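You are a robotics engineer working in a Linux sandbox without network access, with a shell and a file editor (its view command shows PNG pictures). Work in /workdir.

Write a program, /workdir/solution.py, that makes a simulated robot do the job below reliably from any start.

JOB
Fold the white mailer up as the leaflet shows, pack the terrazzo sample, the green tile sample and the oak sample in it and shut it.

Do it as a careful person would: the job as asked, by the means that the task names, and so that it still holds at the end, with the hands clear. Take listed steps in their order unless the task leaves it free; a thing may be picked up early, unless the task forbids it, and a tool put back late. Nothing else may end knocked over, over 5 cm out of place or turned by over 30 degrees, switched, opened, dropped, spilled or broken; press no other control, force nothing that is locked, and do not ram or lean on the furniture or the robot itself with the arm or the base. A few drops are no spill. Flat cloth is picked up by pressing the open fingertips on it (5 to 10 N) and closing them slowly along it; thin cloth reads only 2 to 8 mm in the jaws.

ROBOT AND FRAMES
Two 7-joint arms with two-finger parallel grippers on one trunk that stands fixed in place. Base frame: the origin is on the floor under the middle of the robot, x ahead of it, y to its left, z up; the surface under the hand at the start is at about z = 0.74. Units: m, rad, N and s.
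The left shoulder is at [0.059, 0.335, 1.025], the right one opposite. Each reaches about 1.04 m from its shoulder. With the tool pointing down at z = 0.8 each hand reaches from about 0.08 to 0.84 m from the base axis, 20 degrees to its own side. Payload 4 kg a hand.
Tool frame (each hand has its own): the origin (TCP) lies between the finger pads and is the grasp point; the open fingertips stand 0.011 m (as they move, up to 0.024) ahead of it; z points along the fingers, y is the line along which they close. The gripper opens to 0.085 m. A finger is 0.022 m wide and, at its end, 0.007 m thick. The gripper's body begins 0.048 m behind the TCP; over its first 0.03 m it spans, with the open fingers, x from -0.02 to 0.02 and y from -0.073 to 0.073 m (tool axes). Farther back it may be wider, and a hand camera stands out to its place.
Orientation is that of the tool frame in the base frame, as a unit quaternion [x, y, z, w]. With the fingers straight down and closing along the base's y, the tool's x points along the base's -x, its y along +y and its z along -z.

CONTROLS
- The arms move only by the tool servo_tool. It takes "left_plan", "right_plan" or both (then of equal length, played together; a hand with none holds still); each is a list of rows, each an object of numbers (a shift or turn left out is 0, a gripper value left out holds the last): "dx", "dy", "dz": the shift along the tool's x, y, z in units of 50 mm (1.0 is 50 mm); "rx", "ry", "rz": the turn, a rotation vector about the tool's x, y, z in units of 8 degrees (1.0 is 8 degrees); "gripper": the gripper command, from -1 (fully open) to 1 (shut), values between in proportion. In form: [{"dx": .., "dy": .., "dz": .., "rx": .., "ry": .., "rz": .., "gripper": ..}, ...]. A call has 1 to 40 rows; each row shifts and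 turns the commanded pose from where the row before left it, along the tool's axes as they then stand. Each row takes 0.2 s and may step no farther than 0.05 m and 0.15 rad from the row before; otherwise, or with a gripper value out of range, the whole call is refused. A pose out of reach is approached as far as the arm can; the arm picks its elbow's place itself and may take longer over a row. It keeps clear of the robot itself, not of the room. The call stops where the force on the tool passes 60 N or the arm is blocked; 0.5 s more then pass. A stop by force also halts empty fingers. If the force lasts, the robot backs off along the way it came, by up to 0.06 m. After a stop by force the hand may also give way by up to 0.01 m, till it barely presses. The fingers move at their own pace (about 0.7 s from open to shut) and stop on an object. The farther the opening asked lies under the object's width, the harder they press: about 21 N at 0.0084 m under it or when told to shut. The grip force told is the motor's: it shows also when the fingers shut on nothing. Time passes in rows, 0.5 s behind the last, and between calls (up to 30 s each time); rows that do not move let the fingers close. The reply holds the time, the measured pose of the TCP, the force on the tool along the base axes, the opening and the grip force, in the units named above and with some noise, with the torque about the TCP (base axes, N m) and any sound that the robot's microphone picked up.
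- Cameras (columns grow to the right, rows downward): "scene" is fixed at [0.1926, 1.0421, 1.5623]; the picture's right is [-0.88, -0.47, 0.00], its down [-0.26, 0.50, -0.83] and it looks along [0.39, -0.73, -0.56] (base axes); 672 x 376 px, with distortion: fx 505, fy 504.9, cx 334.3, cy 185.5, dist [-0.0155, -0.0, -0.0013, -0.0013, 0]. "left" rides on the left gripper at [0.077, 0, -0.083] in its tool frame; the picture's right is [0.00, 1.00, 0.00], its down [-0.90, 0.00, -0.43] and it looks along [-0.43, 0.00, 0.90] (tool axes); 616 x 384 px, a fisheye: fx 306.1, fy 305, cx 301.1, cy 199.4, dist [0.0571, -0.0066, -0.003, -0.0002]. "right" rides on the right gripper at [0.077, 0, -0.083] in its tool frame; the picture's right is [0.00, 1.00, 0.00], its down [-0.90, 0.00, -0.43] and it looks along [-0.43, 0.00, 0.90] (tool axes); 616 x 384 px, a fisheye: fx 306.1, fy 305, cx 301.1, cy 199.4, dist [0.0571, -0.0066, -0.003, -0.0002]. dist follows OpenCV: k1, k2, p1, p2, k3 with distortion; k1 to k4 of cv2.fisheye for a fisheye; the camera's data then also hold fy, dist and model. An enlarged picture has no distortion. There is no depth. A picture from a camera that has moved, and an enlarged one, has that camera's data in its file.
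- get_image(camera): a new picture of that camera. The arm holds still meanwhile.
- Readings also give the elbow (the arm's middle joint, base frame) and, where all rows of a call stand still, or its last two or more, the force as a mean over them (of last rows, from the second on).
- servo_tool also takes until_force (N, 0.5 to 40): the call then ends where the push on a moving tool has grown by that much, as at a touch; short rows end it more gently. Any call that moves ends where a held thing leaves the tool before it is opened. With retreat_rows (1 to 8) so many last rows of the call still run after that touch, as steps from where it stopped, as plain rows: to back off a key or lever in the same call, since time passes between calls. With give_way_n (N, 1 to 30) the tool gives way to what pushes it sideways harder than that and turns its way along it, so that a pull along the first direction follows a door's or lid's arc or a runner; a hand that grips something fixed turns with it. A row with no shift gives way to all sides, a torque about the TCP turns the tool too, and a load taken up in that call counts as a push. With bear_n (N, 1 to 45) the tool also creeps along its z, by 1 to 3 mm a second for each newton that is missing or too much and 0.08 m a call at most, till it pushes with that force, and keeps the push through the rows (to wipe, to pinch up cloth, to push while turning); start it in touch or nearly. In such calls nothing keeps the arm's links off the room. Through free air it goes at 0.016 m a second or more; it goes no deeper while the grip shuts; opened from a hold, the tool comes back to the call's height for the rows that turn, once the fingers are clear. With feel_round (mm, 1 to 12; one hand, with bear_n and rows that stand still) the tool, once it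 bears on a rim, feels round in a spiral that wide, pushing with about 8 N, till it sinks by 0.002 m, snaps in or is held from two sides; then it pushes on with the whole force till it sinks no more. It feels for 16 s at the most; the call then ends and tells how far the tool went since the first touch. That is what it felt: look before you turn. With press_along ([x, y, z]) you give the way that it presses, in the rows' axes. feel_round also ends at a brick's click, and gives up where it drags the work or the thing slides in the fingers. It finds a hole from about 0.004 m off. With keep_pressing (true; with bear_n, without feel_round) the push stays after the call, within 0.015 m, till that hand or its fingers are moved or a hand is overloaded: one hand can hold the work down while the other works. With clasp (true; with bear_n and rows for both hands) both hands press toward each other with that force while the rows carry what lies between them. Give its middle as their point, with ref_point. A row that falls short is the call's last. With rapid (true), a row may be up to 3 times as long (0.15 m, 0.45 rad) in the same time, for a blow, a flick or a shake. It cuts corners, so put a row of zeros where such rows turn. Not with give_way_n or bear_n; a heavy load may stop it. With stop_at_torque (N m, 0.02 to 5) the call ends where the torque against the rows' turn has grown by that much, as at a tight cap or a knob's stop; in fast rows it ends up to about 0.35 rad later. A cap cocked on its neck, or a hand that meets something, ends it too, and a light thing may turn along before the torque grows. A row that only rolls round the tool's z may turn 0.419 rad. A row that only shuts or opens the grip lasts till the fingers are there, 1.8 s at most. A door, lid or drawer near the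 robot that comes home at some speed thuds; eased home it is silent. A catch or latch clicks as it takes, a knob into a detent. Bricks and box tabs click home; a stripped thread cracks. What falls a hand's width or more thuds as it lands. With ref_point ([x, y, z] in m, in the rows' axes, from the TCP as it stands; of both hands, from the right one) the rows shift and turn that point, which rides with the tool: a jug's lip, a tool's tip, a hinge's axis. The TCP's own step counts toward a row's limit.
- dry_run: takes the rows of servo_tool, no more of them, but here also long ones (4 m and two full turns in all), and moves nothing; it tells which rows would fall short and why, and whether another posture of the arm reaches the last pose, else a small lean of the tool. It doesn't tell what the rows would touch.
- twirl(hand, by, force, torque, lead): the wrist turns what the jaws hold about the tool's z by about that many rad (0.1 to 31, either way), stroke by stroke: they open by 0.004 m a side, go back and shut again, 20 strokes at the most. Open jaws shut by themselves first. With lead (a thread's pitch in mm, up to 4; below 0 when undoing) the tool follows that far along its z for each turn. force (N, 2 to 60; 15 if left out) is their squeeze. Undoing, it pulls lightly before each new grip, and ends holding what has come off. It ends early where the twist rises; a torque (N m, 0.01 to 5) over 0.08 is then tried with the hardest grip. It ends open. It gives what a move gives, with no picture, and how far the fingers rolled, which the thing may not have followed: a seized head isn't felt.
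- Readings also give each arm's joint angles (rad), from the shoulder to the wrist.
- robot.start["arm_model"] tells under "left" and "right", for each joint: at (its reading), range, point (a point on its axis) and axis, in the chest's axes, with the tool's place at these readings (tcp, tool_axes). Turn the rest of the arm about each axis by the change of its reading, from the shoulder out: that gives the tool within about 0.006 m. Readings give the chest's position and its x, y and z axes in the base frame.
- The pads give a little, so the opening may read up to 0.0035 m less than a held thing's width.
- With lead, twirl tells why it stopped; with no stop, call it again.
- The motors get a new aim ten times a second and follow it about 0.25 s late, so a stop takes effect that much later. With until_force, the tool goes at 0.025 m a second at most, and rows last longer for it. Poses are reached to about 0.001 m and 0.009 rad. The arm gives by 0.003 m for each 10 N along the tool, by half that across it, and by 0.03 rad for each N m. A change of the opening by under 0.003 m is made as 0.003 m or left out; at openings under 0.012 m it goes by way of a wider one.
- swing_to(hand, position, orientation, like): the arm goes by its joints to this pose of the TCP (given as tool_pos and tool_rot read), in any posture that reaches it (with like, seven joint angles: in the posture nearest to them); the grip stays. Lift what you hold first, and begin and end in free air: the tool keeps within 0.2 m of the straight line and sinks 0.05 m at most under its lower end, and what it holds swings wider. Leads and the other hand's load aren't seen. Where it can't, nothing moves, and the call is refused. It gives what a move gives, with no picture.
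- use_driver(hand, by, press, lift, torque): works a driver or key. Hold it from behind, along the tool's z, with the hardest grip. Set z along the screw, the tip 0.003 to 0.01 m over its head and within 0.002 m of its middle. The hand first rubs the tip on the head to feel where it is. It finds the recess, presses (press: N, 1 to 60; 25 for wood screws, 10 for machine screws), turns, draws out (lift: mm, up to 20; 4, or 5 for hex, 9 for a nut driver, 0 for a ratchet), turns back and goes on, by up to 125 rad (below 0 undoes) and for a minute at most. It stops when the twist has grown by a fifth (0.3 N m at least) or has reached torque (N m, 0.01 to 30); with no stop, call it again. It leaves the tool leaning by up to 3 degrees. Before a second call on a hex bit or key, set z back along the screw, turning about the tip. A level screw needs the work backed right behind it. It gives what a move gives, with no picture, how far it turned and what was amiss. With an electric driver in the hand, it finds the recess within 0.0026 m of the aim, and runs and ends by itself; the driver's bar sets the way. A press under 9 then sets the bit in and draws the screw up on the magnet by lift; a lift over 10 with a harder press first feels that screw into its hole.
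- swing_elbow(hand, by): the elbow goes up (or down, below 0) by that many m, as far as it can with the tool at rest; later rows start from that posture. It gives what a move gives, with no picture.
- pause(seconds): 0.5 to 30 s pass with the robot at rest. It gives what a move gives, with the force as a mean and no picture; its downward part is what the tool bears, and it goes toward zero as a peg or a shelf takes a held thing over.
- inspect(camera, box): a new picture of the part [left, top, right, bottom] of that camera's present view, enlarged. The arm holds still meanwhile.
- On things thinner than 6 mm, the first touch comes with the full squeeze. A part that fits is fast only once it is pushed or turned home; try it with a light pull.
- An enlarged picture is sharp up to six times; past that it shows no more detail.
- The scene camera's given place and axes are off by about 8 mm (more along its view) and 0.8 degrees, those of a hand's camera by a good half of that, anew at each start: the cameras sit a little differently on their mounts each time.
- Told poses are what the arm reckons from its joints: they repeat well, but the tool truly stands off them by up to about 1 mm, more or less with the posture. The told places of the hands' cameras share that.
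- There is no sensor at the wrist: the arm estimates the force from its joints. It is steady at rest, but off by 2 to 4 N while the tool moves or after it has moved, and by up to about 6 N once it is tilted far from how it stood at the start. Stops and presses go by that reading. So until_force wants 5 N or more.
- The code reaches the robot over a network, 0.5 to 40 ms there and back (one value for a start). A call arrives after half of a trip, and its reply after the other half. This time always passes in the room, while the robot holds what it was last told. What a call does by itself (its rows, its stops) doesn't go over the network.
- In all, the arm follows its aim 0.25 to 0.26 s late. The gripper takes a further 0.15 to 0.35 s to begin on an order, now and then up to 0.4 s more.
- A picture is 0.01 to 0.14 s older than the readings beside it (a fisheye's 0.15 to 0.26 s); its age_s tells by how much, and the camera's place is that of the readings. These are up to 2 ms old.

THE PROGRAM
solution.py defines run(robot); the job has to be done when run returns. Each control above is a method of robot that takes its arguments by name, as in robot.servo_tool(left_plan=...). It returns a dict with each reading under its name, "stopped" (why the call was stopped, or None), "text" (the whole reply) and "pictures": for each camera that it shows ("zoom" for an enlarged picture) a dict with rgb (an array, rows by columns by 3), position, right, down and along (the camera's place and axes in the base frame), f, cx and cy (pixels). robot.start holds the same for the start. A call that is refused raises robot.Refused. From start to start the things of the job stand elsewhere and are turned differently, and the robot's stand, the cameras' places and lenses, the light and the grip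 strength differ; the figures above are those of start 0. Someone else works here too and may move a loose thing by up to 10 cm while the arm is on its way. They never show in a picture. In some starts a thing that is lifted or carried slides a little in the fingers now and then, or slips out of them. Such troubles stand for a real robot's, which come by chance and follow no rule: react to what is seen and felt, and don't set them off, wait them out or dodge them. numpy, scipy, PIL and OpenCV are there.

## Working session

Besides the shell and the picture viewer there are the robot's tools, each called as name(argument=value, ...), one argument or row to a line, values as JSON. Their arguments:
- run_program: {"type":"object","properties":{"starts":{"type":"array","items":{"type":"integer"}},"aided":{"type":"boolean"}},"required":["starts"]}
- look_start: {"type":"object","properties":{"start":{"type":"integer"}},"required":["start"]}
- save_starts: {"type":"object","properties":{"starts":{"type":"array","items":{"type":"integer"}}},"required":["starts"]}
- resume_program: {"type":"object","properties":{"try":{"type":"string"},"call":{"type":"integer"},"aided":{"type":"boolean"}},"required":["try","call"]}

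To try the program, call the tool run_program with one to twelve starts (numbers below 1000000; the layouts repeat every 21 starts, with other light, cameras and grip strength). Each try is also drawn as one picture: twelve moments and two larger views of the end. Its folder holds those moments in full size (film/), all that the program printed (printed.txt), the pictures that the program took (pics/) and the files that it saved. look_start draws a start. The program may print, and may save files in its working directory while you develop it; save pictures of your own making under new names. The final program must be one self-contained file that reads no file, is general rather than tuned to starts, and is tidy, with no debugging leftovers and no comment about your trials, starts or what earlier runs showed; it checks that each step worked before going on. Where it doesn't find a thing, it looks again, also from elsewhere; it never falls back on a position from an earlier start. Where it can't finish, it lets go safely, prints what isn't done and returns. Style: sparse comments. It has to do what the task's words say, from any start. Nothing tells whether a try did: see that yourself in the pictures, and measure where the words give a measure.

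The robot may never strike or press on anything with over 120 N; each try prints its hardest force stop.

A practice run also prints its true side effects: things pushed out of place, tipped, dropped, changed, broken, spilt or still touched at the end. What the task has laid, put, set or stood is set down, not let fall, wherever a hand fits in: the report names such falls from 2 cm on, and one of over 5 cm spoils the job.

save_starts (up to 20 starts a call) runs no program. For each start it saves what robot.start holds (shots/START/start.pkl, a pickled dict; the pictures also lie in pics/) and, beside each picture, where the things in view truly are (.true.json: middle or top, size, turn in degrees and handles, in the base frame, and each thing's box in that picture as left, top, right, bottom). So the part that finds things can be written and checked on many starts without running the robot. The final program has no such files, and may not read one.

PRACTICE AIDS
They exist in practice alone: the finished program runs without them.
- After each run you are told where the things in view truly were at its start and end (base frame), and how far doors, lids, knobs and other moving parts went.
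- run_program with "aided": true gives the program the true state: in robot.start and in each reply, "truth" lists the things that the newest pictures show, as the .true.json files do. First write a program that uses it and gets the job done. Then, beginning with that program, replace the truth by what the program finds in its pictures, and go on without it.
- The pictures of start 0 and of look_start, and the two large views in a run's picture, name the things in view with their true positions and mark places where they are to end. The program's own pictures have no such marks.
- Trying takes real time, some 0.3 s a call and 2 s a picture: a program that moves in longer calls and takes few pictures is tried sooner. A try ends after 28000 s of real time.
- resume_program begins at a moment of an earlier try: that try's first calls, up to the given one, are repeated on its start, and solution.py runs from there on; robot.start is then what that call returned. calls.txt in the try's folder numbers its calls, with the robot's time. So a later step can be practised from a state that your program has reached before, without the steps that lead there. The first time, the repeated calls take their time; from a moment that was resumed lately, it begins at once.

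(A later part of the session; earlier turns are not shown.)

resume_program(
  try="055_start29",
  call=357,
  aided=true,
)

```text
start 29: the program ran to its end; ended at 1454 s after 442 calls; force stops 0; side effects: terrazzo sample was let fall 2 cm into its place; green tile sample was let fall 5 cm into its place; picture: runs/059_start29/film.png
truly, at the start (base frame, m): white mailer middle [0.545, 0.001, 0.741], turned -82.0 degrees; terrazzo sample middle [0.824, -0.17, 0.748], turned 51.0 degrees; white mailer inside top [0.549, 0.001, 0.743], turned -82.0 degrees; green tile sample middle [0.622, -0.301, 0.748], turned 170.0 degrees; oak sample middle [0.793, 0.312, 0.748], turned 171.0 degrees; white mailer left wall top middle [0.521, 0.165, 0.741], turned to -0.0 degrees (shut 90.0, open 0.0); white mailer left outer wall middle [0.526, 0.127, 0.741], turned to -0.0 degrees (shut 90.0, open 0.0); white mailer left inner wall middle [0.516, 0.201, 0.741], turned to -0.0 degrees (shut 90.0, open 0.0); white mailer left front ear middle [0.445, 0.1, 0.741], turned to -0.0 degrees (shut 90.0, open 0.0); white mailer left back ear middle [0.612, 0.124, 0.741], turned to 0.0 degrees (shut 90.0, open 0.0); white mailer front wall middle [0.46, -0.012, 0.741], turned to -0.0 degrees (shut 90.0, open 0.0); white mailer back wall middle [0.63, 0.013, 0.741], turned to -0.0 degrees (shut 90.0, open 0.0); white mailer left lid wing middle [0.697, 0.132, 0.741], turned to 0.0 degrees (shut 90.0, open 0.0); white mailer right front ear middle [0.478, -0.123, 0.741], turned to -0.0 degrees (shut 90.0, open 0.0); white mailer lid middle [0.714, 0.026, 0.741], turned to -0.0 degrees (shut 90.0, open 0.0); white mailer right outer wall middle [0.564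, -0.126, 0.741], turned to -0.0 degrees (shut 90.0, open 0.0)
truly, at the end (base frame, m): white mailer middle [0.503, 0.002, 0.741], turned -90.0 degrees; terrazzo sample middle [0.5, -0.042, 0.782], turned 90.0 degrees; white mailer inside top [0.507, 0.002, 0.743], turned -90.0 degrees; green tile sample middle [0.497, -0.006, 0.78], turned -90.0 degrees; oak sample middle [0.677, 0.321, 0.748], turned 174.0 degrees; white mailer right lid wing middle [0.57, -0.105, 0.857], turned to 1.2 degrees (shut 90.0, open 0.0); white mailer left lid wing middle [0.57, 0.109, 0.857], turned to 0.0 degrees (shut 90.0, open 0.0); white mailer right wall top middle [0.503, -0.088, 0.81], turned to 92.8 degrees (shut 90.0, open 0.0); white mailer left wall top middle [0.503, 0.092, 0.811], turned to 89.1 degrees (shut 90.0, open 0.0); white mailer right outer wall middle [0.503, -0.092, 0.776], turned to 89.6 degrees (shut 90.0, open 0.0); white mailer left outer wall middle [0.503, 0.095, 0.776], turned to 89.6 degrees (shut 90.0, open 0.0); white mailer right inner wall middle [0.503, -0.085, 0.777], turned to 86.6 degrees (shut 90.0, open 0.0); white mailer left inner wall middle [0.503, 0.088, 0.777], turned to 90.3 degrees (shut 90.0, open 0.0); white mailer left back ear middle [0.532, 0.092, 0.775], turned to 89.4 degrees (shut 90.0, open 0.0); white mailer tuck flap middle [0.597, 0.002, 0.934], turned to 0.3 degrees (shut 90.0, open 0.0); white mailer lid middle [0.571, 0.002, 0.858], turned to -18.3 degrees (shut 90.0, open 0.0)
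truly, parts that move: white mailer left wall top turns from 90 (shut) to 0 (open) degrees: -0 at the start, -0 to 91 on the way, 89.1 at the end; white mailer left outer wall turns from 90 (shut) to 0 (open) degrees: -0 at the start, -0 to 90.4 on the way, 89.6 at the end; white mailer left inner wall turns from 90 (shut) to 0 (open) degrees: -0 at the start, -0 to 90.5 on the way, 90.3 at the end; white mailer left front ear turns from 90 (shut) to 0 (open) degrees: -0 at the start, -0 to 90.2 on the way, 89.4 at the end; white mailer left back ear turns from 90 (shut) to 0 (open) degrees: 0 at the start, 0 to 89.5 on the way, 89.4 at the end; white mailer front wall turns from 90 (shut) to 0 (open) degrees: -0 at the start, -0 to 89.5 on the way, 89.5 at the end; white mailer back wall turns from 90 (shut) to 0 (open) degrees: -0 at the start, -0 to 89.6 on the way, 89.6 at the end; white mailer left lid wing turns from 90 (shut) to 0 (open) degrees: 0 at the start, 0 to 0 on the way, 0 at the end
```

```bash
cd /workdir; dev/p | sed -E 's/ \| l \[.*//; s/ err .*//' | grep -v '^ File\|^ ~~\|^ self' | head -90
```

```text
DROPPED at 125
slip at 97.37508398421323 43.7
 WHERE (509.3 8.8 -89.5) t [125.8 1.5 44. ] yaw -180 tilt 52; g [414.3 149.8 8. ] yaw -103 tilt 0; o [-304.1 222.7 8. ] yaw -100 tilt 0;
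#392 805s INBOX [-1.1 -4.8] (510.2 8.5 -89.6)
#394 811s stack 3.2 | r [0.3 -4.6 3.2] o0 F[-2 -1 1]
 WHERE (500.7 99.0 -100.1) t [204.8 47.9 8. ] yaw -171 tilt 0; g [466.8 247.9 8. ] yaw -92 tilt 0; o [-252.6 187. 8. ] yaw -89 tilt 0;
Backing off: dropped.
#419 856s stack 3.2 | r [0.2 -4.2 3.2] o0 F[0 -2 0]
NOT DONE 0
drag terrazzo [512. -112. 740.] [672. -236. 740.]
#427 876s pressed | r [205.8 46.6 16.1] o0 F[2 -5 18]
#428 880s dragged | r [296.4 224.9 16.2] o0 F[-3 -7 14]
#445 909s pressed | r [87.7 -15.8 71.9] o0 F[1 -1 12]
 find 0.456058 61.532196 0.456058 61.532196 2.8342770573585025
#449 914s dragged | r [184.3 19.7 71.1] o0 F[-2 -3 12]
DROPPED at 62
slip at 34.549133347989624 43.3
 WHERE (503.4 5.0 -90.2) t [58. -3.2 47. ] yaw -180 tilt 52; g [408.3 161.3 8. ] yaw -102 tilt 0; o [-310.9 224.3 8. ] yaw -99 tilt 0;
#494 977s INBOX [10.3 -2.8] (503.5 4.6 -90.6)
#496 982s stack 3.3 | r [0.8 -3.3 3.3] o0 F[-1 -1 1]
 WHERE (503.0 94.4 -91.8) t [57.5 -2.3 47. ] yaw 180 tilt 51; g [493.3 175.3 8. ] yaw -100 tilt 0; o [-227.4 219.1 8. ] yaw -97 tilt 0;
Backing off: dropped.
#521 1029s stack 3.4 | r [-0.1 -3.5 3.4] o0 F[0 -2 4]
NOT DONE 1
#537 1050s pressed | r [89.6 -16.3 71.5] o0 F[1 -2 9]
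 find 0.41114956 50.70604 0.41114956 50.70604 2.508046286551295
#541 1056s dragged | r [181.2 -9.9 71.3] o0 F[-4 -1 7]
grip 42.9 0.1
Backing off: the fingers missed the terrazzo sample.
 !! call 589 row 16 (right hand): touch
#589 1122s stack 12.0 | r [-2.1 -3.2 12. ] o0 F[-3 -2 2]
 WHERE (504.1 4.0 -90.0) t [47. -3.1 44. ] yaw -180 tilt 44; g [408. 158.8 8. ] yaw -102 tilt 0; o [-311. 224.9 8. ] yaw -99 tilt 0;
DROPPED at 102
slip at 74.3477139735267 41.099999999999994
 WHERE (504.3 4.1 -90.1) t [46.1 -3.2 43. ] yaw -180 tilt 44; g [172. 18. 8.] yaw 19 tilt 180; o [-311.4 224.1 8. ] yaw -99 tilt 0;
#628 1176s INBOX NONE (504.0 3.7 -90.4)
#630 1181s stack 19.2 | r [0.1 -3.4 19.2] o0 F[-1 0 0]
 WHERE (502.7 93.4 -90.7) t [46.5 -3.1 43. ] yaw 180 tilt 44; g [261.2 22.5 8. ] yaw 20 tilt 180; o [-224.3 223.6 8. ] yaw -98 tilt 0;
Backing off: dropped.
#655 1225s stack 19.0 | r [-0.4 -2.8 19. ] o0 F[-2 -1 0]
NOT DONE 0
#663 1240s pressed | r [88.1 -14.7 72. ] o0 F[0 -2 11]
 find 0.432969 60.15644 0.432969 60.15644 1.5699221927476663
#667 1246s dragged | r [179.7 -11.1 71.3] o0 F[-4 0 8]
drag green tile [520. -168. 740.] [528. -392. 740.]
#684 1274s pressed | r [171.6 15.2 16. ] o0 F[0 -2 13]
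#685 1279s dragged | r [390.7 25.3 16.1] o0 F[-5 -2 15]
DROPPED at 75
slip at 46.51893137981017 41.4
 WHERE (503.2 4.0 -90.0) t [43. -3.2 42. ] yaw -180 tilt 42; g [8. -6.2 40. ] yaw 0 tilt 145; o [-311. 225.8 8. ] yaw -99 tilt 0;
#730 1345s INBOX [14.1 -3.5] (503.6 3.6 -90.2)
 !! call 732 row 11 (right hand): touch
#732 1349s stack 46.2 | r [-2. -2.7 46.2] o0 F[-2 -1 1]
 WHERE (503.0 3.3 -90.0) t [43.3 -3. 42. ] yaw -180 tilt 42; g [7.3 -6. 40. ] yaw 0 tilt 145; o [-311.7 226. 8. ] yaw -99 tilt 0;
Backing off: dropped.
 !! call 755 row 10 (right hand): touch
#755 1378s stack 46.7 | r [-0.6 -4.1 46.7] o0 F[-1 -2 2]
 WHERE (502.9 2.7 -90.0) t [43.7 -2.9 42. ] yaw -180 tilt 42; g [7.7 -5.9 40. ] yaw 0 tilt 145; o [-312.4 225.9 8. ] yaw -99 tilt 0;
DROPPED at 112
slip at 84.01741833979159 52.2
Backing off: dropped.
 !! call 795 row 9 (right hand): touch
#795 1452s stack 47.1 | r [-0.6 -3.1 47.1] o0 F[-2 -2 1]
 WHERE (502.9 2.0 -90.0) t [44. -2.9 42. ] yaw -180 tilt 42; g [8. -5.9 40. ] yaw 0 tilt 145; o [-319. 174.1 8. ] yaw -96 tilt 0;
```

```bash
cd /workdir; wc -l src/*; cat dev/b
```

```text
  185 src/a_core.py
  127 src/b_rig.py
  365 src/c_eyes.py
  122 src/d_plan.py
  156 src/e_moves.py
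  308 src/f_steps.py
  268 src/g_job.py
 1531 total
#!/bin/bash
# b [exp.py] [CALL0] : build solution.py (with dev harness + experiment if given)
cd /workdir
python3 - "$@" <<'P'
import sys,glob
s='\n'.join(open(f).read() for f in sorted(glob.glob('src/*.py')))
if len(sys.argv)>1:
    s+='\nCALL0=%s\n'%(sys.argv[2] if len(sys.argv)>2 else 0)+open('dev/dev.py').read()+open('dev/common.py').read()+open('dev/'+sys.argv[1]).read()
    if len(sys.argv)>3:
        import pickle,numpy as np
        f=open(glob.glob('runs/%s*/looks.pkl'%sys.argv[3])[0],'rb'); R=[]
        try:
            while True: R.append(pickle.load(f))
        except EOFError: pass
        r=[r for r in R if r['call']<=int(sys.argv[2])][-1]
        def plain(x): return {k:plain(v) for k,v in x.items()} if isinstance(x,dict) else None if x is None else np.round(np.float64(x),3).tolist()
        s+='\nSTATE=%r\n'%{k:plain(r[k]) for k in ('est','angles','edge','mounts','white','places','stack') if k in r}
else: s=''.join(l for l in s.splitlines(True) if not l.rstrip().endswith('#dev'))
open('solution.py','w').write(s); compile(s,'solution.py','exec')
P
```

```bash
cd /workdir; cat src/g_job.py
```

```text
# ---------------------------------------------------------------- the job

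PROBE = tip_at((0, 0, 0), axes(-EZ, -EY))


class Job(Folder):
    """goal is the mailer's place for the work. samples holds the places of those that are not packed yet."""

    def __init__(self, robot):
        super().__init__(robot)
        self.edge, self.goal, self.samples = None, None, dict.fromkeys(SAMPLES)

    def flat(self):
        return self.angles['front'] < 15

    def in_place(self):
        return self.M.near(self.goal, *((10, 3) if self.flat() else (45, 12)))

    def first_look(self):
        """The mailer is to lie square to the table's edge, with its front wall over it."""
        for side in HAND:
            self.rig.swing(side, AHEAD(OVERVIEWS[0].mirrored(side)))
        for pose in OVERVIEWS:
            views = self.views_from(AHEAD, LOOKING_BACK, pose)
            self.edge = table_edge(views)
            if self.edge and self.eyes.blank(views, calibrate=True):
                self.goal = Place(np.clip(480, self.edge + 62, self.edge + 85), 0, -90, TABLE_Z)
                self.record('first', views)  #dev
                return
        self.record('lost', views)  #dev
        raise Trouble("the blank or the table's edge was not found")

    def survey(self):
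        """A sample that shows in none of the views may be covered; it is then sought where it last lay."""
        views = []
        for pose in OVERVIEWS:
            views += self.views_from(AHEAD, pose)
            mailer = self.eyes.blank(views) if self.flat() else self.shape()
            if not mailer:
                continue
            self.M, found = mailer.place, []
            for name, size in SAMPLES.items():
                place = name in self.samples and self.eyes.sample(name, views, mailer.polygons() + found)
                if place:
                    self.samples[name] = place
                    found.append(place.world(oblong(*size)))
            self.record('survey', views)  #dev
            if len(found) == len(self.samples):
                return
        if not mailer or not all(self.samples.values()):
            self.record('lost', views)  #dev
            raise Trouble('the blank or a sample was not found')

    def calibrate(self):
        close_by = tip_at((140, 90, 190), axes(-EZ, EY), 85), LOOKS[1].shifted(0, 0, -40), LOOKS[0]
        views = self.views_from(self.M, *close_by)
        blank = self.eyes.blank(views, calibrate=True)
        self.M = blank.place if blank else self.M
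        self.record('calibrated', views)  #dev
        return blank and self.in_place()

    def drag(self, ways, check):
        """Presses the fingertips on a thing and takes it along, if they do find it there."""
        def over(pose, up):
            return pose.backed(up * .7).shifted(0, 0, up * .3)

        self.rig.move({side: [over(way[0], 220), over(way[0], 100)] for side, way in ways.items()})
        self.rig.approach({side: over(way[0], 6) for side, way in ways.items()}, slack=14)
        self.rig.move({side: [pressing(way[0], side, 14)] for side, way in ways.items()}, pace=4)
        self.feel('pressed')  #dev
        if any(self.rig.pose(side).p[2] < self.rig.aim[side].p[2] + 4 for side in ways):
            raise Trouble('the fingertips felt nothing')
        check()
        self.rig.move({side: [pressing(pose, side, 14) for pose in way] for side, way in ways.items()}, pace=12)
        self.feel('dragged')  #dev
        self.rig.move({side: [way[-1].shifted(0, 0, 5), over(way[-1], 220)] for side, way in ways.items()})

    def along(self, points, height, side):
        """Fingertip poses on a level face; the hand leans where it would not reach upright."""
        far = max(from_shoulder(points, side), key=np.linalg.norm)
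        lean = np.degrees(np.arcsin(np.clip((np.linalg.norm(far) - 660) / 325, 0, .62)))
        R = axes(lifted(unit(far)) * sin(lean) - EZ * cos(lean), EX if self.flat() else -side * EY)
        return [resting(*point[:2], R, 0, TABLE_Z + height) for point in points]

    def slide(self, stroke):
        if self.flat():
            across = turn(EZ, -90 - stroke[0].toward(stroke[-1], .5).yaw) @ (100 * EX)
            ways = {side: self.along([place.world(MIDDLE * EY + side * across) for place in stroke], CARD, side)
                    for side in HAND}
        else:
            ways = {side: [place(hold.mirrored(side)) for place in stroke] for side in HAND for hold in
                    [ON_WALL if self.shape().latched(side) else ON_BASE if self.curled(side) else ON_FLAP]}
        self.drag(ways, lambda: self.confirm(self.eyes.views()))
        self.M = stroke[-1]

    def next_move(self):
        """The next slide or drag toward a good layout, or None."""
        mailer = self.shape()
        if self.in_place():
            swept, names = [], [name for name in self.samples if not lies_well(name, self.samples, mailer)]
            if not names:
                return None
        else:
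            strokes, swept, names = plan_slide(mailer, self.goal, self.samples)
            if not names:
                return lambda: self.slide(strokes[0])
        name, goal = plan_drag(names, self.samples, self.goal if swept else self.M, mailer.polygons(), swept, self.edge)
        start, side = self.samples[name].o, side_of(self.samples[name].o)
        print('drag', name, start, goal.o)  #dev
        return lambda: self.drag({side: self.along([start, goal.o], SAMPLES[name][2], side)}, lambda: None)

    def arrange(self):
        """Brings the mailer to its place, and the samples out of the way but within reach."""
        for _ in range(20):
            self.survey()
            move = self.next_move()
            if move:
                self.attempt(move)
                if not self.flat():
                    self.look()
            elif not self.flat() or self.calibrate():
                self.both(HOME)
                return
        raise Trouble('the mailer and the samples could not be laid out')

    def attempt(self, action):
        try:
            action()
        except Trouble as trouble:
            print(f'Backing off: {trouble}.')
            self.withdraw()

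    def achieve(self, action, done, tries=4):
        """Repeats an action, which is told how often it has failed, till it is seen to have worked."""
        for failures in range(tries):
            if self.samples and (failures or not self.in_place()):
                self.arrange()
            self.attempt(lambda: action(failures))
            self.look()
            if done():
                return
            print('NOT DONE', failures)  #dev
        raise Trouble(f'{tries} tries did not work')

    def stack(self):
        return CARD + sum(size[2] for name, size in SAMPLES.items() if name not in self.samples)

    def take(self, name, side):
        place, width, mailer = self.samples[name], SAMPLES[name][1], self.shape()
        grip = grip_on(name, place, mailer).opened(85)
        lean = turn(np.cross(lifted(from_shoulder(grip.p, side)), EZ), 13)
        self.rig.go(side, tip_at(grip.tip() + 240 * EZ, lean @ grip.R, 85), grip.shifted(0, 0, 80))
        views = self.eyes.views([side])
        seen = self.eyes.sample(name, views, mailer.polygons()) or place
        self.record('hover', views)  #dev
        if not seen.near(place, 15, 15, 180):
            raise Trouble(f'the {name} sample has moved')
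        grip = grip_on(name, seen, mailer).opened(width + 26)
        self.rig.go(side, grip.shifted(0, 0, 30), pace=15)
        self.rig.approach({side: grip}, slack=2)
        grip = grip.opened(width - 9)
        self.rig.go(side, *[grip] * 6)
        print('grip', self.rig.pose(side).opening, self.rig.read(side, 'grip_force'))  #dev
        if not self.rig.holds(side, 3) or self.rig.holds(side, 15):
            raise Trouble(f'the fingers missed the {name} sample')
        return grip

    def put_in(self, name, side):
        """Carries a sample round the lid, low over the table, and sets it on the stack."""
        grip, width, low = self.take(name, side), SAMPLES[name][1], max(25, self.stack() + 7)

        def at(x, z, opening=width - 9):
            return self.placed(side, tip_at((x, -4, z), axes(-EZ, -EX), width).opened(opening))

        outward = side * max(300 - side * self.M.local(grip.p)[0], 0) * self.M.R @ EX
        way = [grip, grip.shifted(0, 0, 30), grip.shifted(*outward).shifted(0, 0, 30), at(300, 36)]
        try:
            self.rig.go(side, *way, pace=20, carrying=True)
            self.confirm(self.eyes.views([-side]))
            way += at(220, 90), at(0, 90)
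            self.rig.go(side, *way[-2:], pace=20, carrying=True)
            self.rig.approach({side: at(0, low)}, slack=10, carrying=True)
        except Trouble:
            x = side * self.M.local(self.rig.pose(side).p)[0]
            print('slip at', x, self.rig.pose(side).opening)  #dev
            if self.rig.holds(side, 3):
                self.rig.go(side, *reversed(way if x < 20 else way[:-1]), pace=15, carrying=True)
            elif x < 150:
                self.lay_flat(name, side)
            raise
        self.note('down')  #dev
        self.rig.go(side, *[self.rig.aim[side].opened(width + 7)] * 4)
        self.rig.go(side, at(0, low + 25, width + 7), at(0, 125, width + 7), pace=10)
        self.go(side, HOME)

    def lay_flat(self, name, side):
        """A sample that fell at the box is slid to the middle of it, or the box is drawn from under it."""
        top = self.stack() + SAMPLES[name][2]
        self.withdraw([side])
        for _ in range(4):
            self.look()
            view, = self.views_from(self.M, tip_at((0, 20, 240), PROBE.R, 85), sides=[1])
            middle = self.eyes.in_box(name, view, self.M, top)
            self.record('inbox %s' % middle, [view])  #dev
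            if middle is None or (abs(middle - (0, -3)) < (15, 7)).all():
                break
            start = PROBE.shifted(*np.clip(middle, (-45, -25), (45, 25)), top)
            self.hover(1, start.shifted(0, 0, 150 - top), start.shifted(0, 0, 90 - top))
            self.rig.approach({1: self.M(start)}, slack=70)
            self.note('touch')  #dev
            self.rig.go(1, self.rig.aim[1].shifted(*self.M.R @ lifted((0, -3) - middle)), pace=2, bear_n=10)
            self.note('slid')  #dev
            self.withdraw([1])
        if not self.stack_grew():
            self.go(-side, *[tip_at((x, -4, z), axes(-EZ, -EX)) for x, z in ((55, 160), (55, 58))])
            self.go(-side, *[tip_at((x, -4, z), axes(-EZ, -EX)) for x, z in ((165, 58), (150, 58), (150, 160))], pace=8)
            self.M = self.M.moved(-side * 90, 0)

    def stack_grew(self):
        """Feels for the top of what lies in the box."""
        self.go(1, PROBE.shifted(0, -4, 130), PROBE.shifted(0, -4, 80))
        self.rig.approach({1: self.M(PROBE.shifted(0, -4, self.stack()))}, slack=80)
        top = self.M.local(self.rig.pose(1).tip())[2]
        self.feel('stack %.1f' % top)  #dev
        self.go(1, PROBE.shifted(0, -4, 130), HOME)
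        return top > self.stack() + 8

    def pack(self, name):
        self.arrange()
        self.achieve(lambda _: self.put_in(name, side_of(self.samples[name].o)), self.stack_grew, tries=6)
        del self.samples[name]

    def steps(self):
        """What is to be done, in the leaflet's order."""
        def step(action, done, *sides):
            return lambda: self.achieve(lambda failures: action(*sides, failures), lambda: done(*sides))

        yield 'find the blank', self.first_look
        yield 'make room', self.arrange
        yield 'raise the front wall', step(self.raise_front, lambda: self.angles['front'] > 70)
        yield 'raise the back wall', step(self.raise_back, lambda: self.angles['back'] > 68)
        for side, hand in HAND.items():
            yield f'fold the {hand} ears in', step(self.fold_ears, lambda side: not self.open_ears(side), side)
        for side, hand in HAND.items():
            yield f'raise the {hand} wall', step(self.raise_side, lambda side: self.angles['outer', side] > 28, side)
            yield f'latch the {hand} wall', step(self.latch_side, lambda side: self.shape().latched(side), side)
        yield 'lay the lid back', step(self.lay_lid_back, lambda: self.angles['lid'] < -12)
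        for name in SAMPLES:
            yield f'pack the {name} sample', lambda name=name: self.pack(name)
        yield 'fold the wings in', step(self.fold_wings, self.wings_in)
        yield 'shut the lid', step(self.shut_lid, lambda: self.angles['lid'] > 83)


def run(robot):
    job = Job(robot)
    steps = list(job.steps())
    for index, (_, step) in enumerate(steps):
        print('==', _)  #dev
        try:
            step()
        except (Trouble, robot.Refused) as trouble:
            print(f'Stopped: {trouble}. Not done:', ', '.join(task for task, _ in steps[index:]))
            with suppress(robot.Refused):
                job.withdraw()
            return
    print('The mailer is folded, packed and shut.')
```

```bash
cd /workdir; cat src/c_eyes.py
```

```text
# ---------------------------------------------------------------- seeing

TABLE_Z = 740.0
SAMPLES = {'terrazzo': (100, 52, 16), 'green tile': (105, 50, 16), 'oak': (110, 52, 16)}
BLOOM = .55  # pixels by which bright card seems to swell
RIDGE = 1.2
CELL = 4.0
GRID = np.stack(np.meshgrid(np.arange(240, 1060, CELL), np.arange(-680, 680, CELL), indexing='ij'), -1)


def raster(polygons, corner=GRID[0, 0], shape=GRID.shape[:2]):
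    mask = np.zeros(shape, np.uint8)
    for polygon in polygons:
        cells = (np.asarray(polygon)[:, :2] - corner) / CELL
        cv2.fillPoly(mask, [np.round(16 * cells[:, ::-1]).astype(np.int32)], 1, shift=4)
    return mask


def lifted(outline, z=0.0):
    outline = np.asarray(outline, float)
    return np.concatenate([outline, np.full(outline.shape[:-1] + (1,), z)], -1)


def oblong(length, width, z=0.0):
    return lifted(both_sides([(length / 2, -width / 2), (length / 2, width / 2)]), z)


BLANK = [lifted(panel[3]) for panel in PANELS.values()]


class View:
    """A picture of a hand's camera. mount corrects the camera's told place and axes."""

    def __init__(self, picture, side, mount):
        self.side, self.mount = side, mount
        self.rgb = picture['rgb'].astype(np.float32)
        self.origin = 1000 * np.array(picture['position'])
        self.R = np.column_stack([picture[name] for name in ('right', 'down', 'along')])
        self.centre, self.focal = vec(picture['cx'], picture['cy']), vec(picture['f'], picture['fy'])
        self.lens = np.r_[np.array(picture['dist'])[::-1], 1]
        bright = cv2.blur(self.rgb.max(2), (3, 3))
        bright /= np.median(bright[:240])
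        dim = cv2.connectedComponents(cv2.morphologyEx(np.uint8(bright < .36), cv2.MORPH_OPEN, np.ones((7, 7))))[1]
        black = cv2.morphologyEx(np.uint8(bright < .17), cv2.MORPH_OPEN, np.ones((7, 7)))
        grippers = black | (np.isin(dim, dim[-1]) & (dim > 0))
        self.clear = np.float32(cv2.dilate(grippers, np.ones((23, 23))) == 0)

    def balance(self, white):
        """level is high on card, lit or shaded, and low on the brown of the table and of cut edges."""
        self.white = white
        self.level = np.float32(2.5 * self.rgb[..., 2] / white[2] - 1.5 * self.rgb[..., 0] / white[0])

    def eye(self):
        return self.origin + self.R @ self.mount[:3]

    def project(self, points, mount=None):
        mount = self.mount if mount is None else mount
        local = ((points - self.origin) @ self.R - mount[:3]) @ Rotation.from_rotvec(mount[3:], degrees=True).as_matrix()
        radius = np.maximum(np.hypot(local[..., 0], local[..., 1]), 1e-9)
        angle = np.minimum(np.arctan2(radius, local[..., 2]), 1.4)
        return self.centre + self.focal * local[..., :2] * (angle * np.polyval(self.lens, angle ** 2) / radius)[..., None]

    @staticmethod
    def read(image, pixels):
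        return cv2.remap(image, np.float32(pixels), None, cv2.INTER_LINEAR, borderMode=cv2.BORDER_CONSTANT)

    def colour(self, pixels):
        return np.log((self.read(self.rgb, pixels) + 1) / self.white)

    def covered(self, polygons):
        mask = np.zeros(self.rgb.shape[:2], np.uint8)
        for polygon in polygons:
            outline = np.linspace(polygon, np.roll(polygon, -1, 0), 4, endpoint=False, axis=1).reshape(-1, 3)
            cv2.fillPoly(mask, [np.round(self.project(outline)).astype(np.int32)], 1)
        return np.float32(cv2.dilate(mask, np.ones((3, 3))))

    def from_above(self, height):
        """The colours of a level plane on GRID, and where they are seen."""
        pixels = self.project(lifted(GRID, TABLE_Z + height))
        return self.read(self.rgb, pixels), self.read(self.clear, pixels) > .99


def search(evidence, polygons, yaws, rim):
    """Finds the place where the evidence is high in the polygons and low round them."""
    size = int(max(np.linalg.norm(polygon, axis=1).max() for polygon in polygons) / CELL) + rim + 2
    padded = np.pad(np.float32(evidence), size)
    best = -np.inf, None
    for yaw in yaws:
        inside = raster([polygon @ turn(EZ, yaw).T for polygon in polygons], -size * CELL, (2 * size + 1,) * 2)
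        around = cv2.dilate(inside, np.ones((2 * rim + 1,) * 2)) - inside
        score = cv2.matchTemplate(padded, np.float32(inside / inside.sum() - around / around.sum()) / 2, cv2.TM_CCORR)
        cell = np.unravel_index(score.argmax(), score.shape)
        if score[cell] > best[0]:
            best = score[cell], Place(*GRID[cell], yaw, TABLE_Z)
    return best


def blend(maps):
    return sum(value * weight for value, weight in maps) / np.maximum(sum(weight * 1. for _, weight in maps), .01)


def make_edges():
    """Points along the outlines of both faces: panel, point, way out of it, normal, crease (the base for a cut)."""
    rows = []
    flat = [np.float32(panel[3]) for panel in PANELS.values()]
    for index, outline in enumerate(flat):
        for a, b in zip(outline, np.roll(outline, -1, 0)):
            out = unit((b[1] - a[1], a[0] - b[0]))
            out *= np.sign(out @ (a - outline.mean(0)))
            count = int(np.linalg.norm(b - a) / 6)
            for t in (np.arange(count) + .5) / max(count, 1):
                p = a + t * (b - a)
                notch_or_tab = abs(p[0]) < 14 and p[1] < -120 or abs(p[1]) < 14 and abs(p[0]) > 236
                beyond = tuple(map(float, p + .6 * out))
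                crease = max([max(index, other) for other, shape in enumerate(flat)
                              if cv2.pointPolygonTest(shape, beyond, False) >= 0], default=0)
                if not notch_or_tab:
                    rows += [(index, (*p, z), (*out, 0), (0, 0, face), crease) for z, face in ((0, -1), (CARD, 1))]
    return [np.array(column) for column in zip(*rows)]


EDGE_PANEL, EDGE_POINT, EDGE_OUT, EDGE_NORMAL, EDGE_CREASE = make_edges()


class Shape:
    """The mailer at a place, with its creases at some angles."""

    def __init__(self, place, angles):
        self.place, self.angles = place, angles
        frames = fold(angles).values()
        self.R = np.array([place.R @ R for R, _ in frames])
        self.t = np.array([place.world(t) for _, t in frames])
        self.ridge = np.clip(-EDGE_NORMAL[:, 2] * vec(*[angles.get(name, 0) for name in PANELS])[EDGE_CREASE], 0, 90)
        self.points = self.turned(EDGE_POINT + RIDGE * sin(self.ridge)[:, None] * EDGE_OUT) + self.t[EDGE_PANEL]

    def turned(self, vectors):
        return np.einsum('nij,nj->ni', self.R[EDGE_PANEL], vectors)

    def latched(self, side):
        return self.angles.get(('top', side), 0) > 80

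    def hidden(self):
        inside = ['tuck', ('wing', 1), ('wing', -1)] if self.angles.get('lid', 0) > 80 else []
        return inside + [(ear, side) for side in HAND if self.latched(side) for ear in ('front ear', 'back ear')]

    def polygons(self):
        return [(panel + (0, 0, CARD / 2)) @ R.T + t for panel, R, t in zip(BLANK, self.R, self.t)]

    def depth(self, eye, targets, own):
        """How far behind each target its ray meets another panel than its own."""
        nearest = np.full(len(targets), np.inf)
        for index, (panel, R, t) in enumerate(zip(BLANK, self.R, self.t)):
            start, ray = (eye - t) @ R, (targets - eye) @ R
            share = (CARD / 2 - start[2]) / (ray[:, 2] + 1e-9)
            offset = (start + share[:, None] * ray)[:, None] - panel
            side = np.roll(panel, -1, 0) - panel
            area = side[:, 0] * offset[..., 1] - side[:, 1] * offset[..., 0]
            inside = ((area >= 0).all(1) | (area <= 0).all(1)) & (share > 0) & (own != index)
            nearest = np.minimum(nearest, np.where(inside, share, np.inf))
        return (nearest - 1) * np.linalg.norm(targets - eye, axis=1)

    def edges(self, view, unknown=()):
        """The outline points where the level drops in a view: their numbers, pixels, and the way of the drop."""
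        eye, normal, out = view.eye(), self.turned(EDGE_NORMAL), self.turned(EDGE_OUT)
        sight = eye - self.points
        sight /= np.linalg.norm(sight, axis=1, keepdims=True)
        face, cut = (normal * sight).sum(1) > .2, (EDGE_CREASE == 0) & ((out * sight).sum(1) > .4)
        lit = (self.ridge > 50) & (normal[:, 2] > .8)
        pixels = view.project(self.points)
        known = np.array([not set(lineage(name)) & {*unknown, *self.hidden()} for name in PANELS])[EDGE_PANEL]
        which = np.flatnonzero((face | cut) & known & (view.read(view.clear, pixels[None])[0] > .99))
        points, pixels, out, normal, own = (column[which] for column in (self.points, pixels, out, normal, EDGE_PANEL))
        face, cut = face[which, None], cut[which, None]
        along = view.project(points + np.cross(normal, out)) - pixels
        step = along[:, ::-1] * (1, -1) / np.linalg.norm(along, axis=1, keepdims=True)
        step *= np.sign((step * (view.project(points + np.where(cut, -normal, out)) - pixels)).sum(1, keepdims=True))
        card_beside = self.depth(eye, points + np.where(face, 5 * out, 2 * normal), own) < 1e6
        free = ((self.depth(eye, points - np.where(cut, .5, 3) * out, own) > 0)
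                & np.where(face[:, 0], cut[:, 0] | lit[which] | ~card_beside, card_beside))
        return which[free], pixels[free], step[free]

    def support(self, views, unknown=()):
        """By how much the pictures speak for this shape rather than against it."""
        drops = [steps_across(view, pixels, step, 1.5)[1].max(1)
                 for view in views for _, pixels, step in [self.edges(view, unknown)] if len(pixels)]
        return sum((np.clip(drop / .25, 0, 1) - .45).sum() for drop in drops)

    def bent(self, angles):
        return Shape(self.place, {**self.angles, **angles})


def steps_across(view, pixels, step, window):
    """How much darker it gets at each offset along step; the offsets are half a pixel apart."""
    offsets = np.arange(-window - 1.5, window + 1.6, .5)
    line = pixels[:, None] + (offsets[:, None] + BLOOM) * step[:, None]
    along = step[:, None, ::-1] * (1, -1)
    level = sum(view.read(view.level, line + k * along) for k in (-1.5, -.5, .5, 1.5)) / 4
    return offsets[3:-3], (level[:, :-6] + level[:, 1:-5] + level[:, 2:-4] - level[:, 4:-2] - level[:, 5:-1] - level[:, 6:]) / 3


def fit(views, shape, spreads, windows, calibrate=False, unknown=()):
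    """Moves the mailer's outline onto the edges in the pictures. spreads tells how unsure each angle is."""
    names = list(spreads)
    mounts = {view.side: view.mount for view in views} if calibrate else {}
    x = np.r_[shape.place.x, shape.place.y, shape.place.yaw, [shape.angles.get(name, 0) for name in names]]
    count = len(x)
    prior = np.r_[x, np.zeros(6 * len(mounts))]
    spread = np.r_[15, 15, 5, [spreads[name] for name in names], [5, 5, 5, .6, .6, .6] * len(mounts)]
    x = np.concatenate([x, *mounts.values()])

    def shape_of(x):
        return Shape(Place(*x[:3], shape.place.z), {**shape.angles, **dict(zip(names, x[3:]))})

    for window in windows:
        now = shape_of(x)
        nudged = [shape_of(x + .1 * e).points for e in np.eye(len(x))[:count]]
        slopes, misses, weights = [], [], []
        for view in views:
            which, pixels, step = now.edges(view, unknown)
            if not len(which):
                continue
            offsets, drop = steps_across(view, pixels, step, window)
            peak = np.clip((drop * np.exp(-.5 * (offsets / window) ** 2)).argmax(1), 1, len(offsets) - 2)
            a, b, c = (drop[np.arange(len(peak)), peak + k] for k in (-1, 0, 1))
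            misses.append(offsets[peak] + np.clip(.25 * (c - a) / np.maximum(2 * b - a - c, 1e-6), -.5, .5))
            weights.append(np.clip(b / .25, 0, 1) ** 2)
            moved = [view.project(points[which]) for points in nudged]
            for side in mounts:
                moved += [view.project(now.points[which], view.mount + .1 * e * (side == view.side)) for e in np.eye(6)]
            slopes.append(((np.array(moved) - pixels) * step).sum(2).T / .1)
        if not slopes:
            return shape, 0
        slopes, misses, weights = map(np.concatenate, (slopes, misses, weights))
        change = np.zeros(len(x))
        for scale in np.geomspace(window, max(window / 6, .5), 5):
            w = weights / (1 + ((misses - slopes @ change) / scale) ** 2) / (3 * scale) ** 2
            normal = slopes.T @ (slopes * w[:, None]) + np.diag(spread ** -2.)
            change = np.linalg.solve(normal, slopes.T @ (w * misses) + (prior - x) / spread ** 2)
        x = x + change
        for mount, value in zip(mounts.values(), x[count:].reshape(-1, 6)):
            mount[:] = value
    return shape_of(x), np.mean(weights * (abs(misses) < 1.2))


def locate(views, shape, unknown):
    """Searches a wide area for a mailer of this shape."""
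    moves = np.stack(np.meshgrid(*[np.arange(-130, 131, 10)] * 2, 0), -1).reshape(-1, 1, 3)
    probes = []
    for view in views:
        which = shape.edges(view, unknown)[0]
        which = which[shape.depth(view.eye(), (shape.points + 12 * shape.turned(EDGE_OUT))[which], EDGE_PANEL[which]) > 1e6][::3]
        rims = [shape.place.local((shape.points + k * shape.turned(EDGE_OUT))[which]) for k in (-8, 8)]
        probes += [(view, cv2.blur(view.level, (5, 5)), rims)] * (len(which) > 0)
    best = 0, shape.place
    for yaw in shape.place.yaw + np.arange(-48, 49, 4):
        place, score = Place(shape.place.x, shape.place.y, yaw, TABLE_Z), np.zeros(len(moves))
        for view, level, rims in probes:
            inner, outer = (view.project(place.world(points) + moves) for points in rims)
            score += (np.clip(view.read(level, inner) - view.read(level, outer), -.3, .3) * view.read(view.clear, outer)).sum(1)
        if score.max() > best[0]:
            best = score.max(), Place(*(place.o + moves[score.argmax(), 0])[:2], yaw, TABLE_Z)
    return Shape(best[1], shape.angles)


def follow(views, shape, ranges):
    """Finds the mailer again. ranges holds the least and the greatest angle of the creases that may have changed."""
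    expected, unknown = shape.angles, set(ranges)
    shape, _ = fit(views, shape, {}, (14, 14, 10, 6, 4, 3), unknown=unknown)
    for _ in range(2):
        for name, (low, high) in ranges.items():
            unknown.discard(name)
            shape = max((shape.bent({name: angle}) for angle in sweep(low, high, 2.5)),
                        key=lambda other: other.support(views, unknown) - min(abs(other.angles[name] - expected[name]) / 10, 3))
        spreads = {name: 4 if abs(angle) > 8 else 1 for name, angle in shape.angles.items()}
        for side in filter(shape.latched, HAND):
            spreads = {name: spread for name, spread in spreads.items() if name[1] != side or name[0] == 'wing'}
            spreads.update(front=1, back=1)
        shape, match = fit(views, shape, spreads, (6, 4, 2))
    return shape, match


def find(views, guess, ranges):
    near = follow(views, guess, ranges)
    if near[1] > .55:
        return near
    far = follow(views, locate(views, guess, ranges), ranges)
    print('   find', near[1], near[0].support(views), far[1], far[0].support(views), far[0].place.distance(guess.place))  #dev
    return max(near, far, key=lambda found: found[0].support(views))


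def table_edge(views):
    """Where the brown of the table begins, or None."""
    rise = []
    for view in views:
        rgb, seen = view.from_above(0)
        colour = np.log((rgb + 1) / view.white)
        seen &= (colour[..., 2] < -.25) & (abs(GRID[..., 1]) < 480)
        brown = colour[..., 0] - colour[..., 2]
        rise.append([np.median((brown[i:i + 5].mean(0) - brown[i - 5:i].mean(0))[columns]) if columns.sum() > 20 else 0
                     for i in range(5, 80) for columns in [seen[i - 5:i + 5].all(0)]])
    rise = np.max(rise, 0)
    return GRID[5 + rise.argmax(), 0, 0] - CELL / 2 if rise.max() > .06 else None


def likeness(name, colour):
    """From -1 to 1 for each face of a sample: how much colours, as logarithms of their share of white, are its."""
    red, green, blue = np.moveaxis(colour, -1, 0)
    clay = np.minimum((red - blue - .45) * 8, (red - 2 * green + blue - .02) * 20)
    return np.clip({'terrazzo': [(green + .25) * 10],
                    'green tile': [(green - red - .05) * 14, clay],
                    'oak': [np.minimum((1.5 * red - blue - .2) * 10, (red + .6) * 8)]}[name], -1, 1)


class Eyes:
    def __init__(self, rig):
        self.rig = rig
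        self.mounts = {side: np.zeros(6) for side in HAND}
        self.white = {}

    def views(self, sides=HAND):
        self.rig.pause(.5)
        views = [View(self.rig.picture(HAND[side]), side, self.mounts[side]) for side in sides]
        for view in views:
            if view.side not in self.white:
                rgb, seen = view.from_above(CARD)
                near = rgb[seen & (abs(GRID[..., 0] - 620) < 230) & (abs(GRID[..., 1]) < 380)]
                self.white[view.side] = np.median(near[near[:, 2] >= np.percentile(near[:, 2], 88)], 0)
            view.balance(self.white[view.side])
        return views

    @staticmethod
    def blank(views, calibrate=False):
        evidence = blend([(np.clip((rgb[..., 2] / view.white[2] - .8) * 10, -1, 1), seen)
                          for view in views for rgb, seen in [view.from_above(CARD)]])
        score, place = search(evidence, BLANK, range(0, 360, 3), 5)
        if score > .6:
            shape, match = fit(views, Shape(place, {}), {}, (12, 8, 4, 3, 2), calibrate)
            return shape if match > .3 else None

    @staticmethod
    def sample(name, views, others):
        """The place of a sample on the table, or None. What the polygons of other things cover is left out."""
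        maps = []
        for view in views:
            pixels = view.project(lifted(GRID, TABLE_Z + SAMPLES[name][2]))
            covered = view.read(view.covered(others), pixels) > .5
            maps.append((np.where(covered, -1, likeness(name, view.colour(pixels))),
                         np.where(covered, .1, 1) * (view.read(view.clear, pixels) > .99)))
        outline = [oblong(*SAMPLES[name][:2])]
        for evidence in blend(maps):
            _, place = search(evidence, outline, range(0, 180, 9), 3)
            score, place = search(evidence, outline, place.yaw + np.arange(-6, 7, 1.5), 3)
            print('   sample', name, round(float(score), 2), place.x, place.y, place.yaw)  #dev
            if score > .62:
                return place

    @staticmethod
    def in_box(name, view, mailer, height):
        """X and Y of the middle of a sample in the box, or None."""
        cells = np.stack(np.meshgrid(np.arange(-80, 81, 2), np.arange(-46, 47, 2)), -1)
        for face in likeness(name, view.colour(view.project(mailer.world(lifted(cells, height))))):
            inside = cv2.medianBlur(np.uint8(face > 0), 7) > 0
            if inside.mean() > .12:
                return cells[inside].mean(0)
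```

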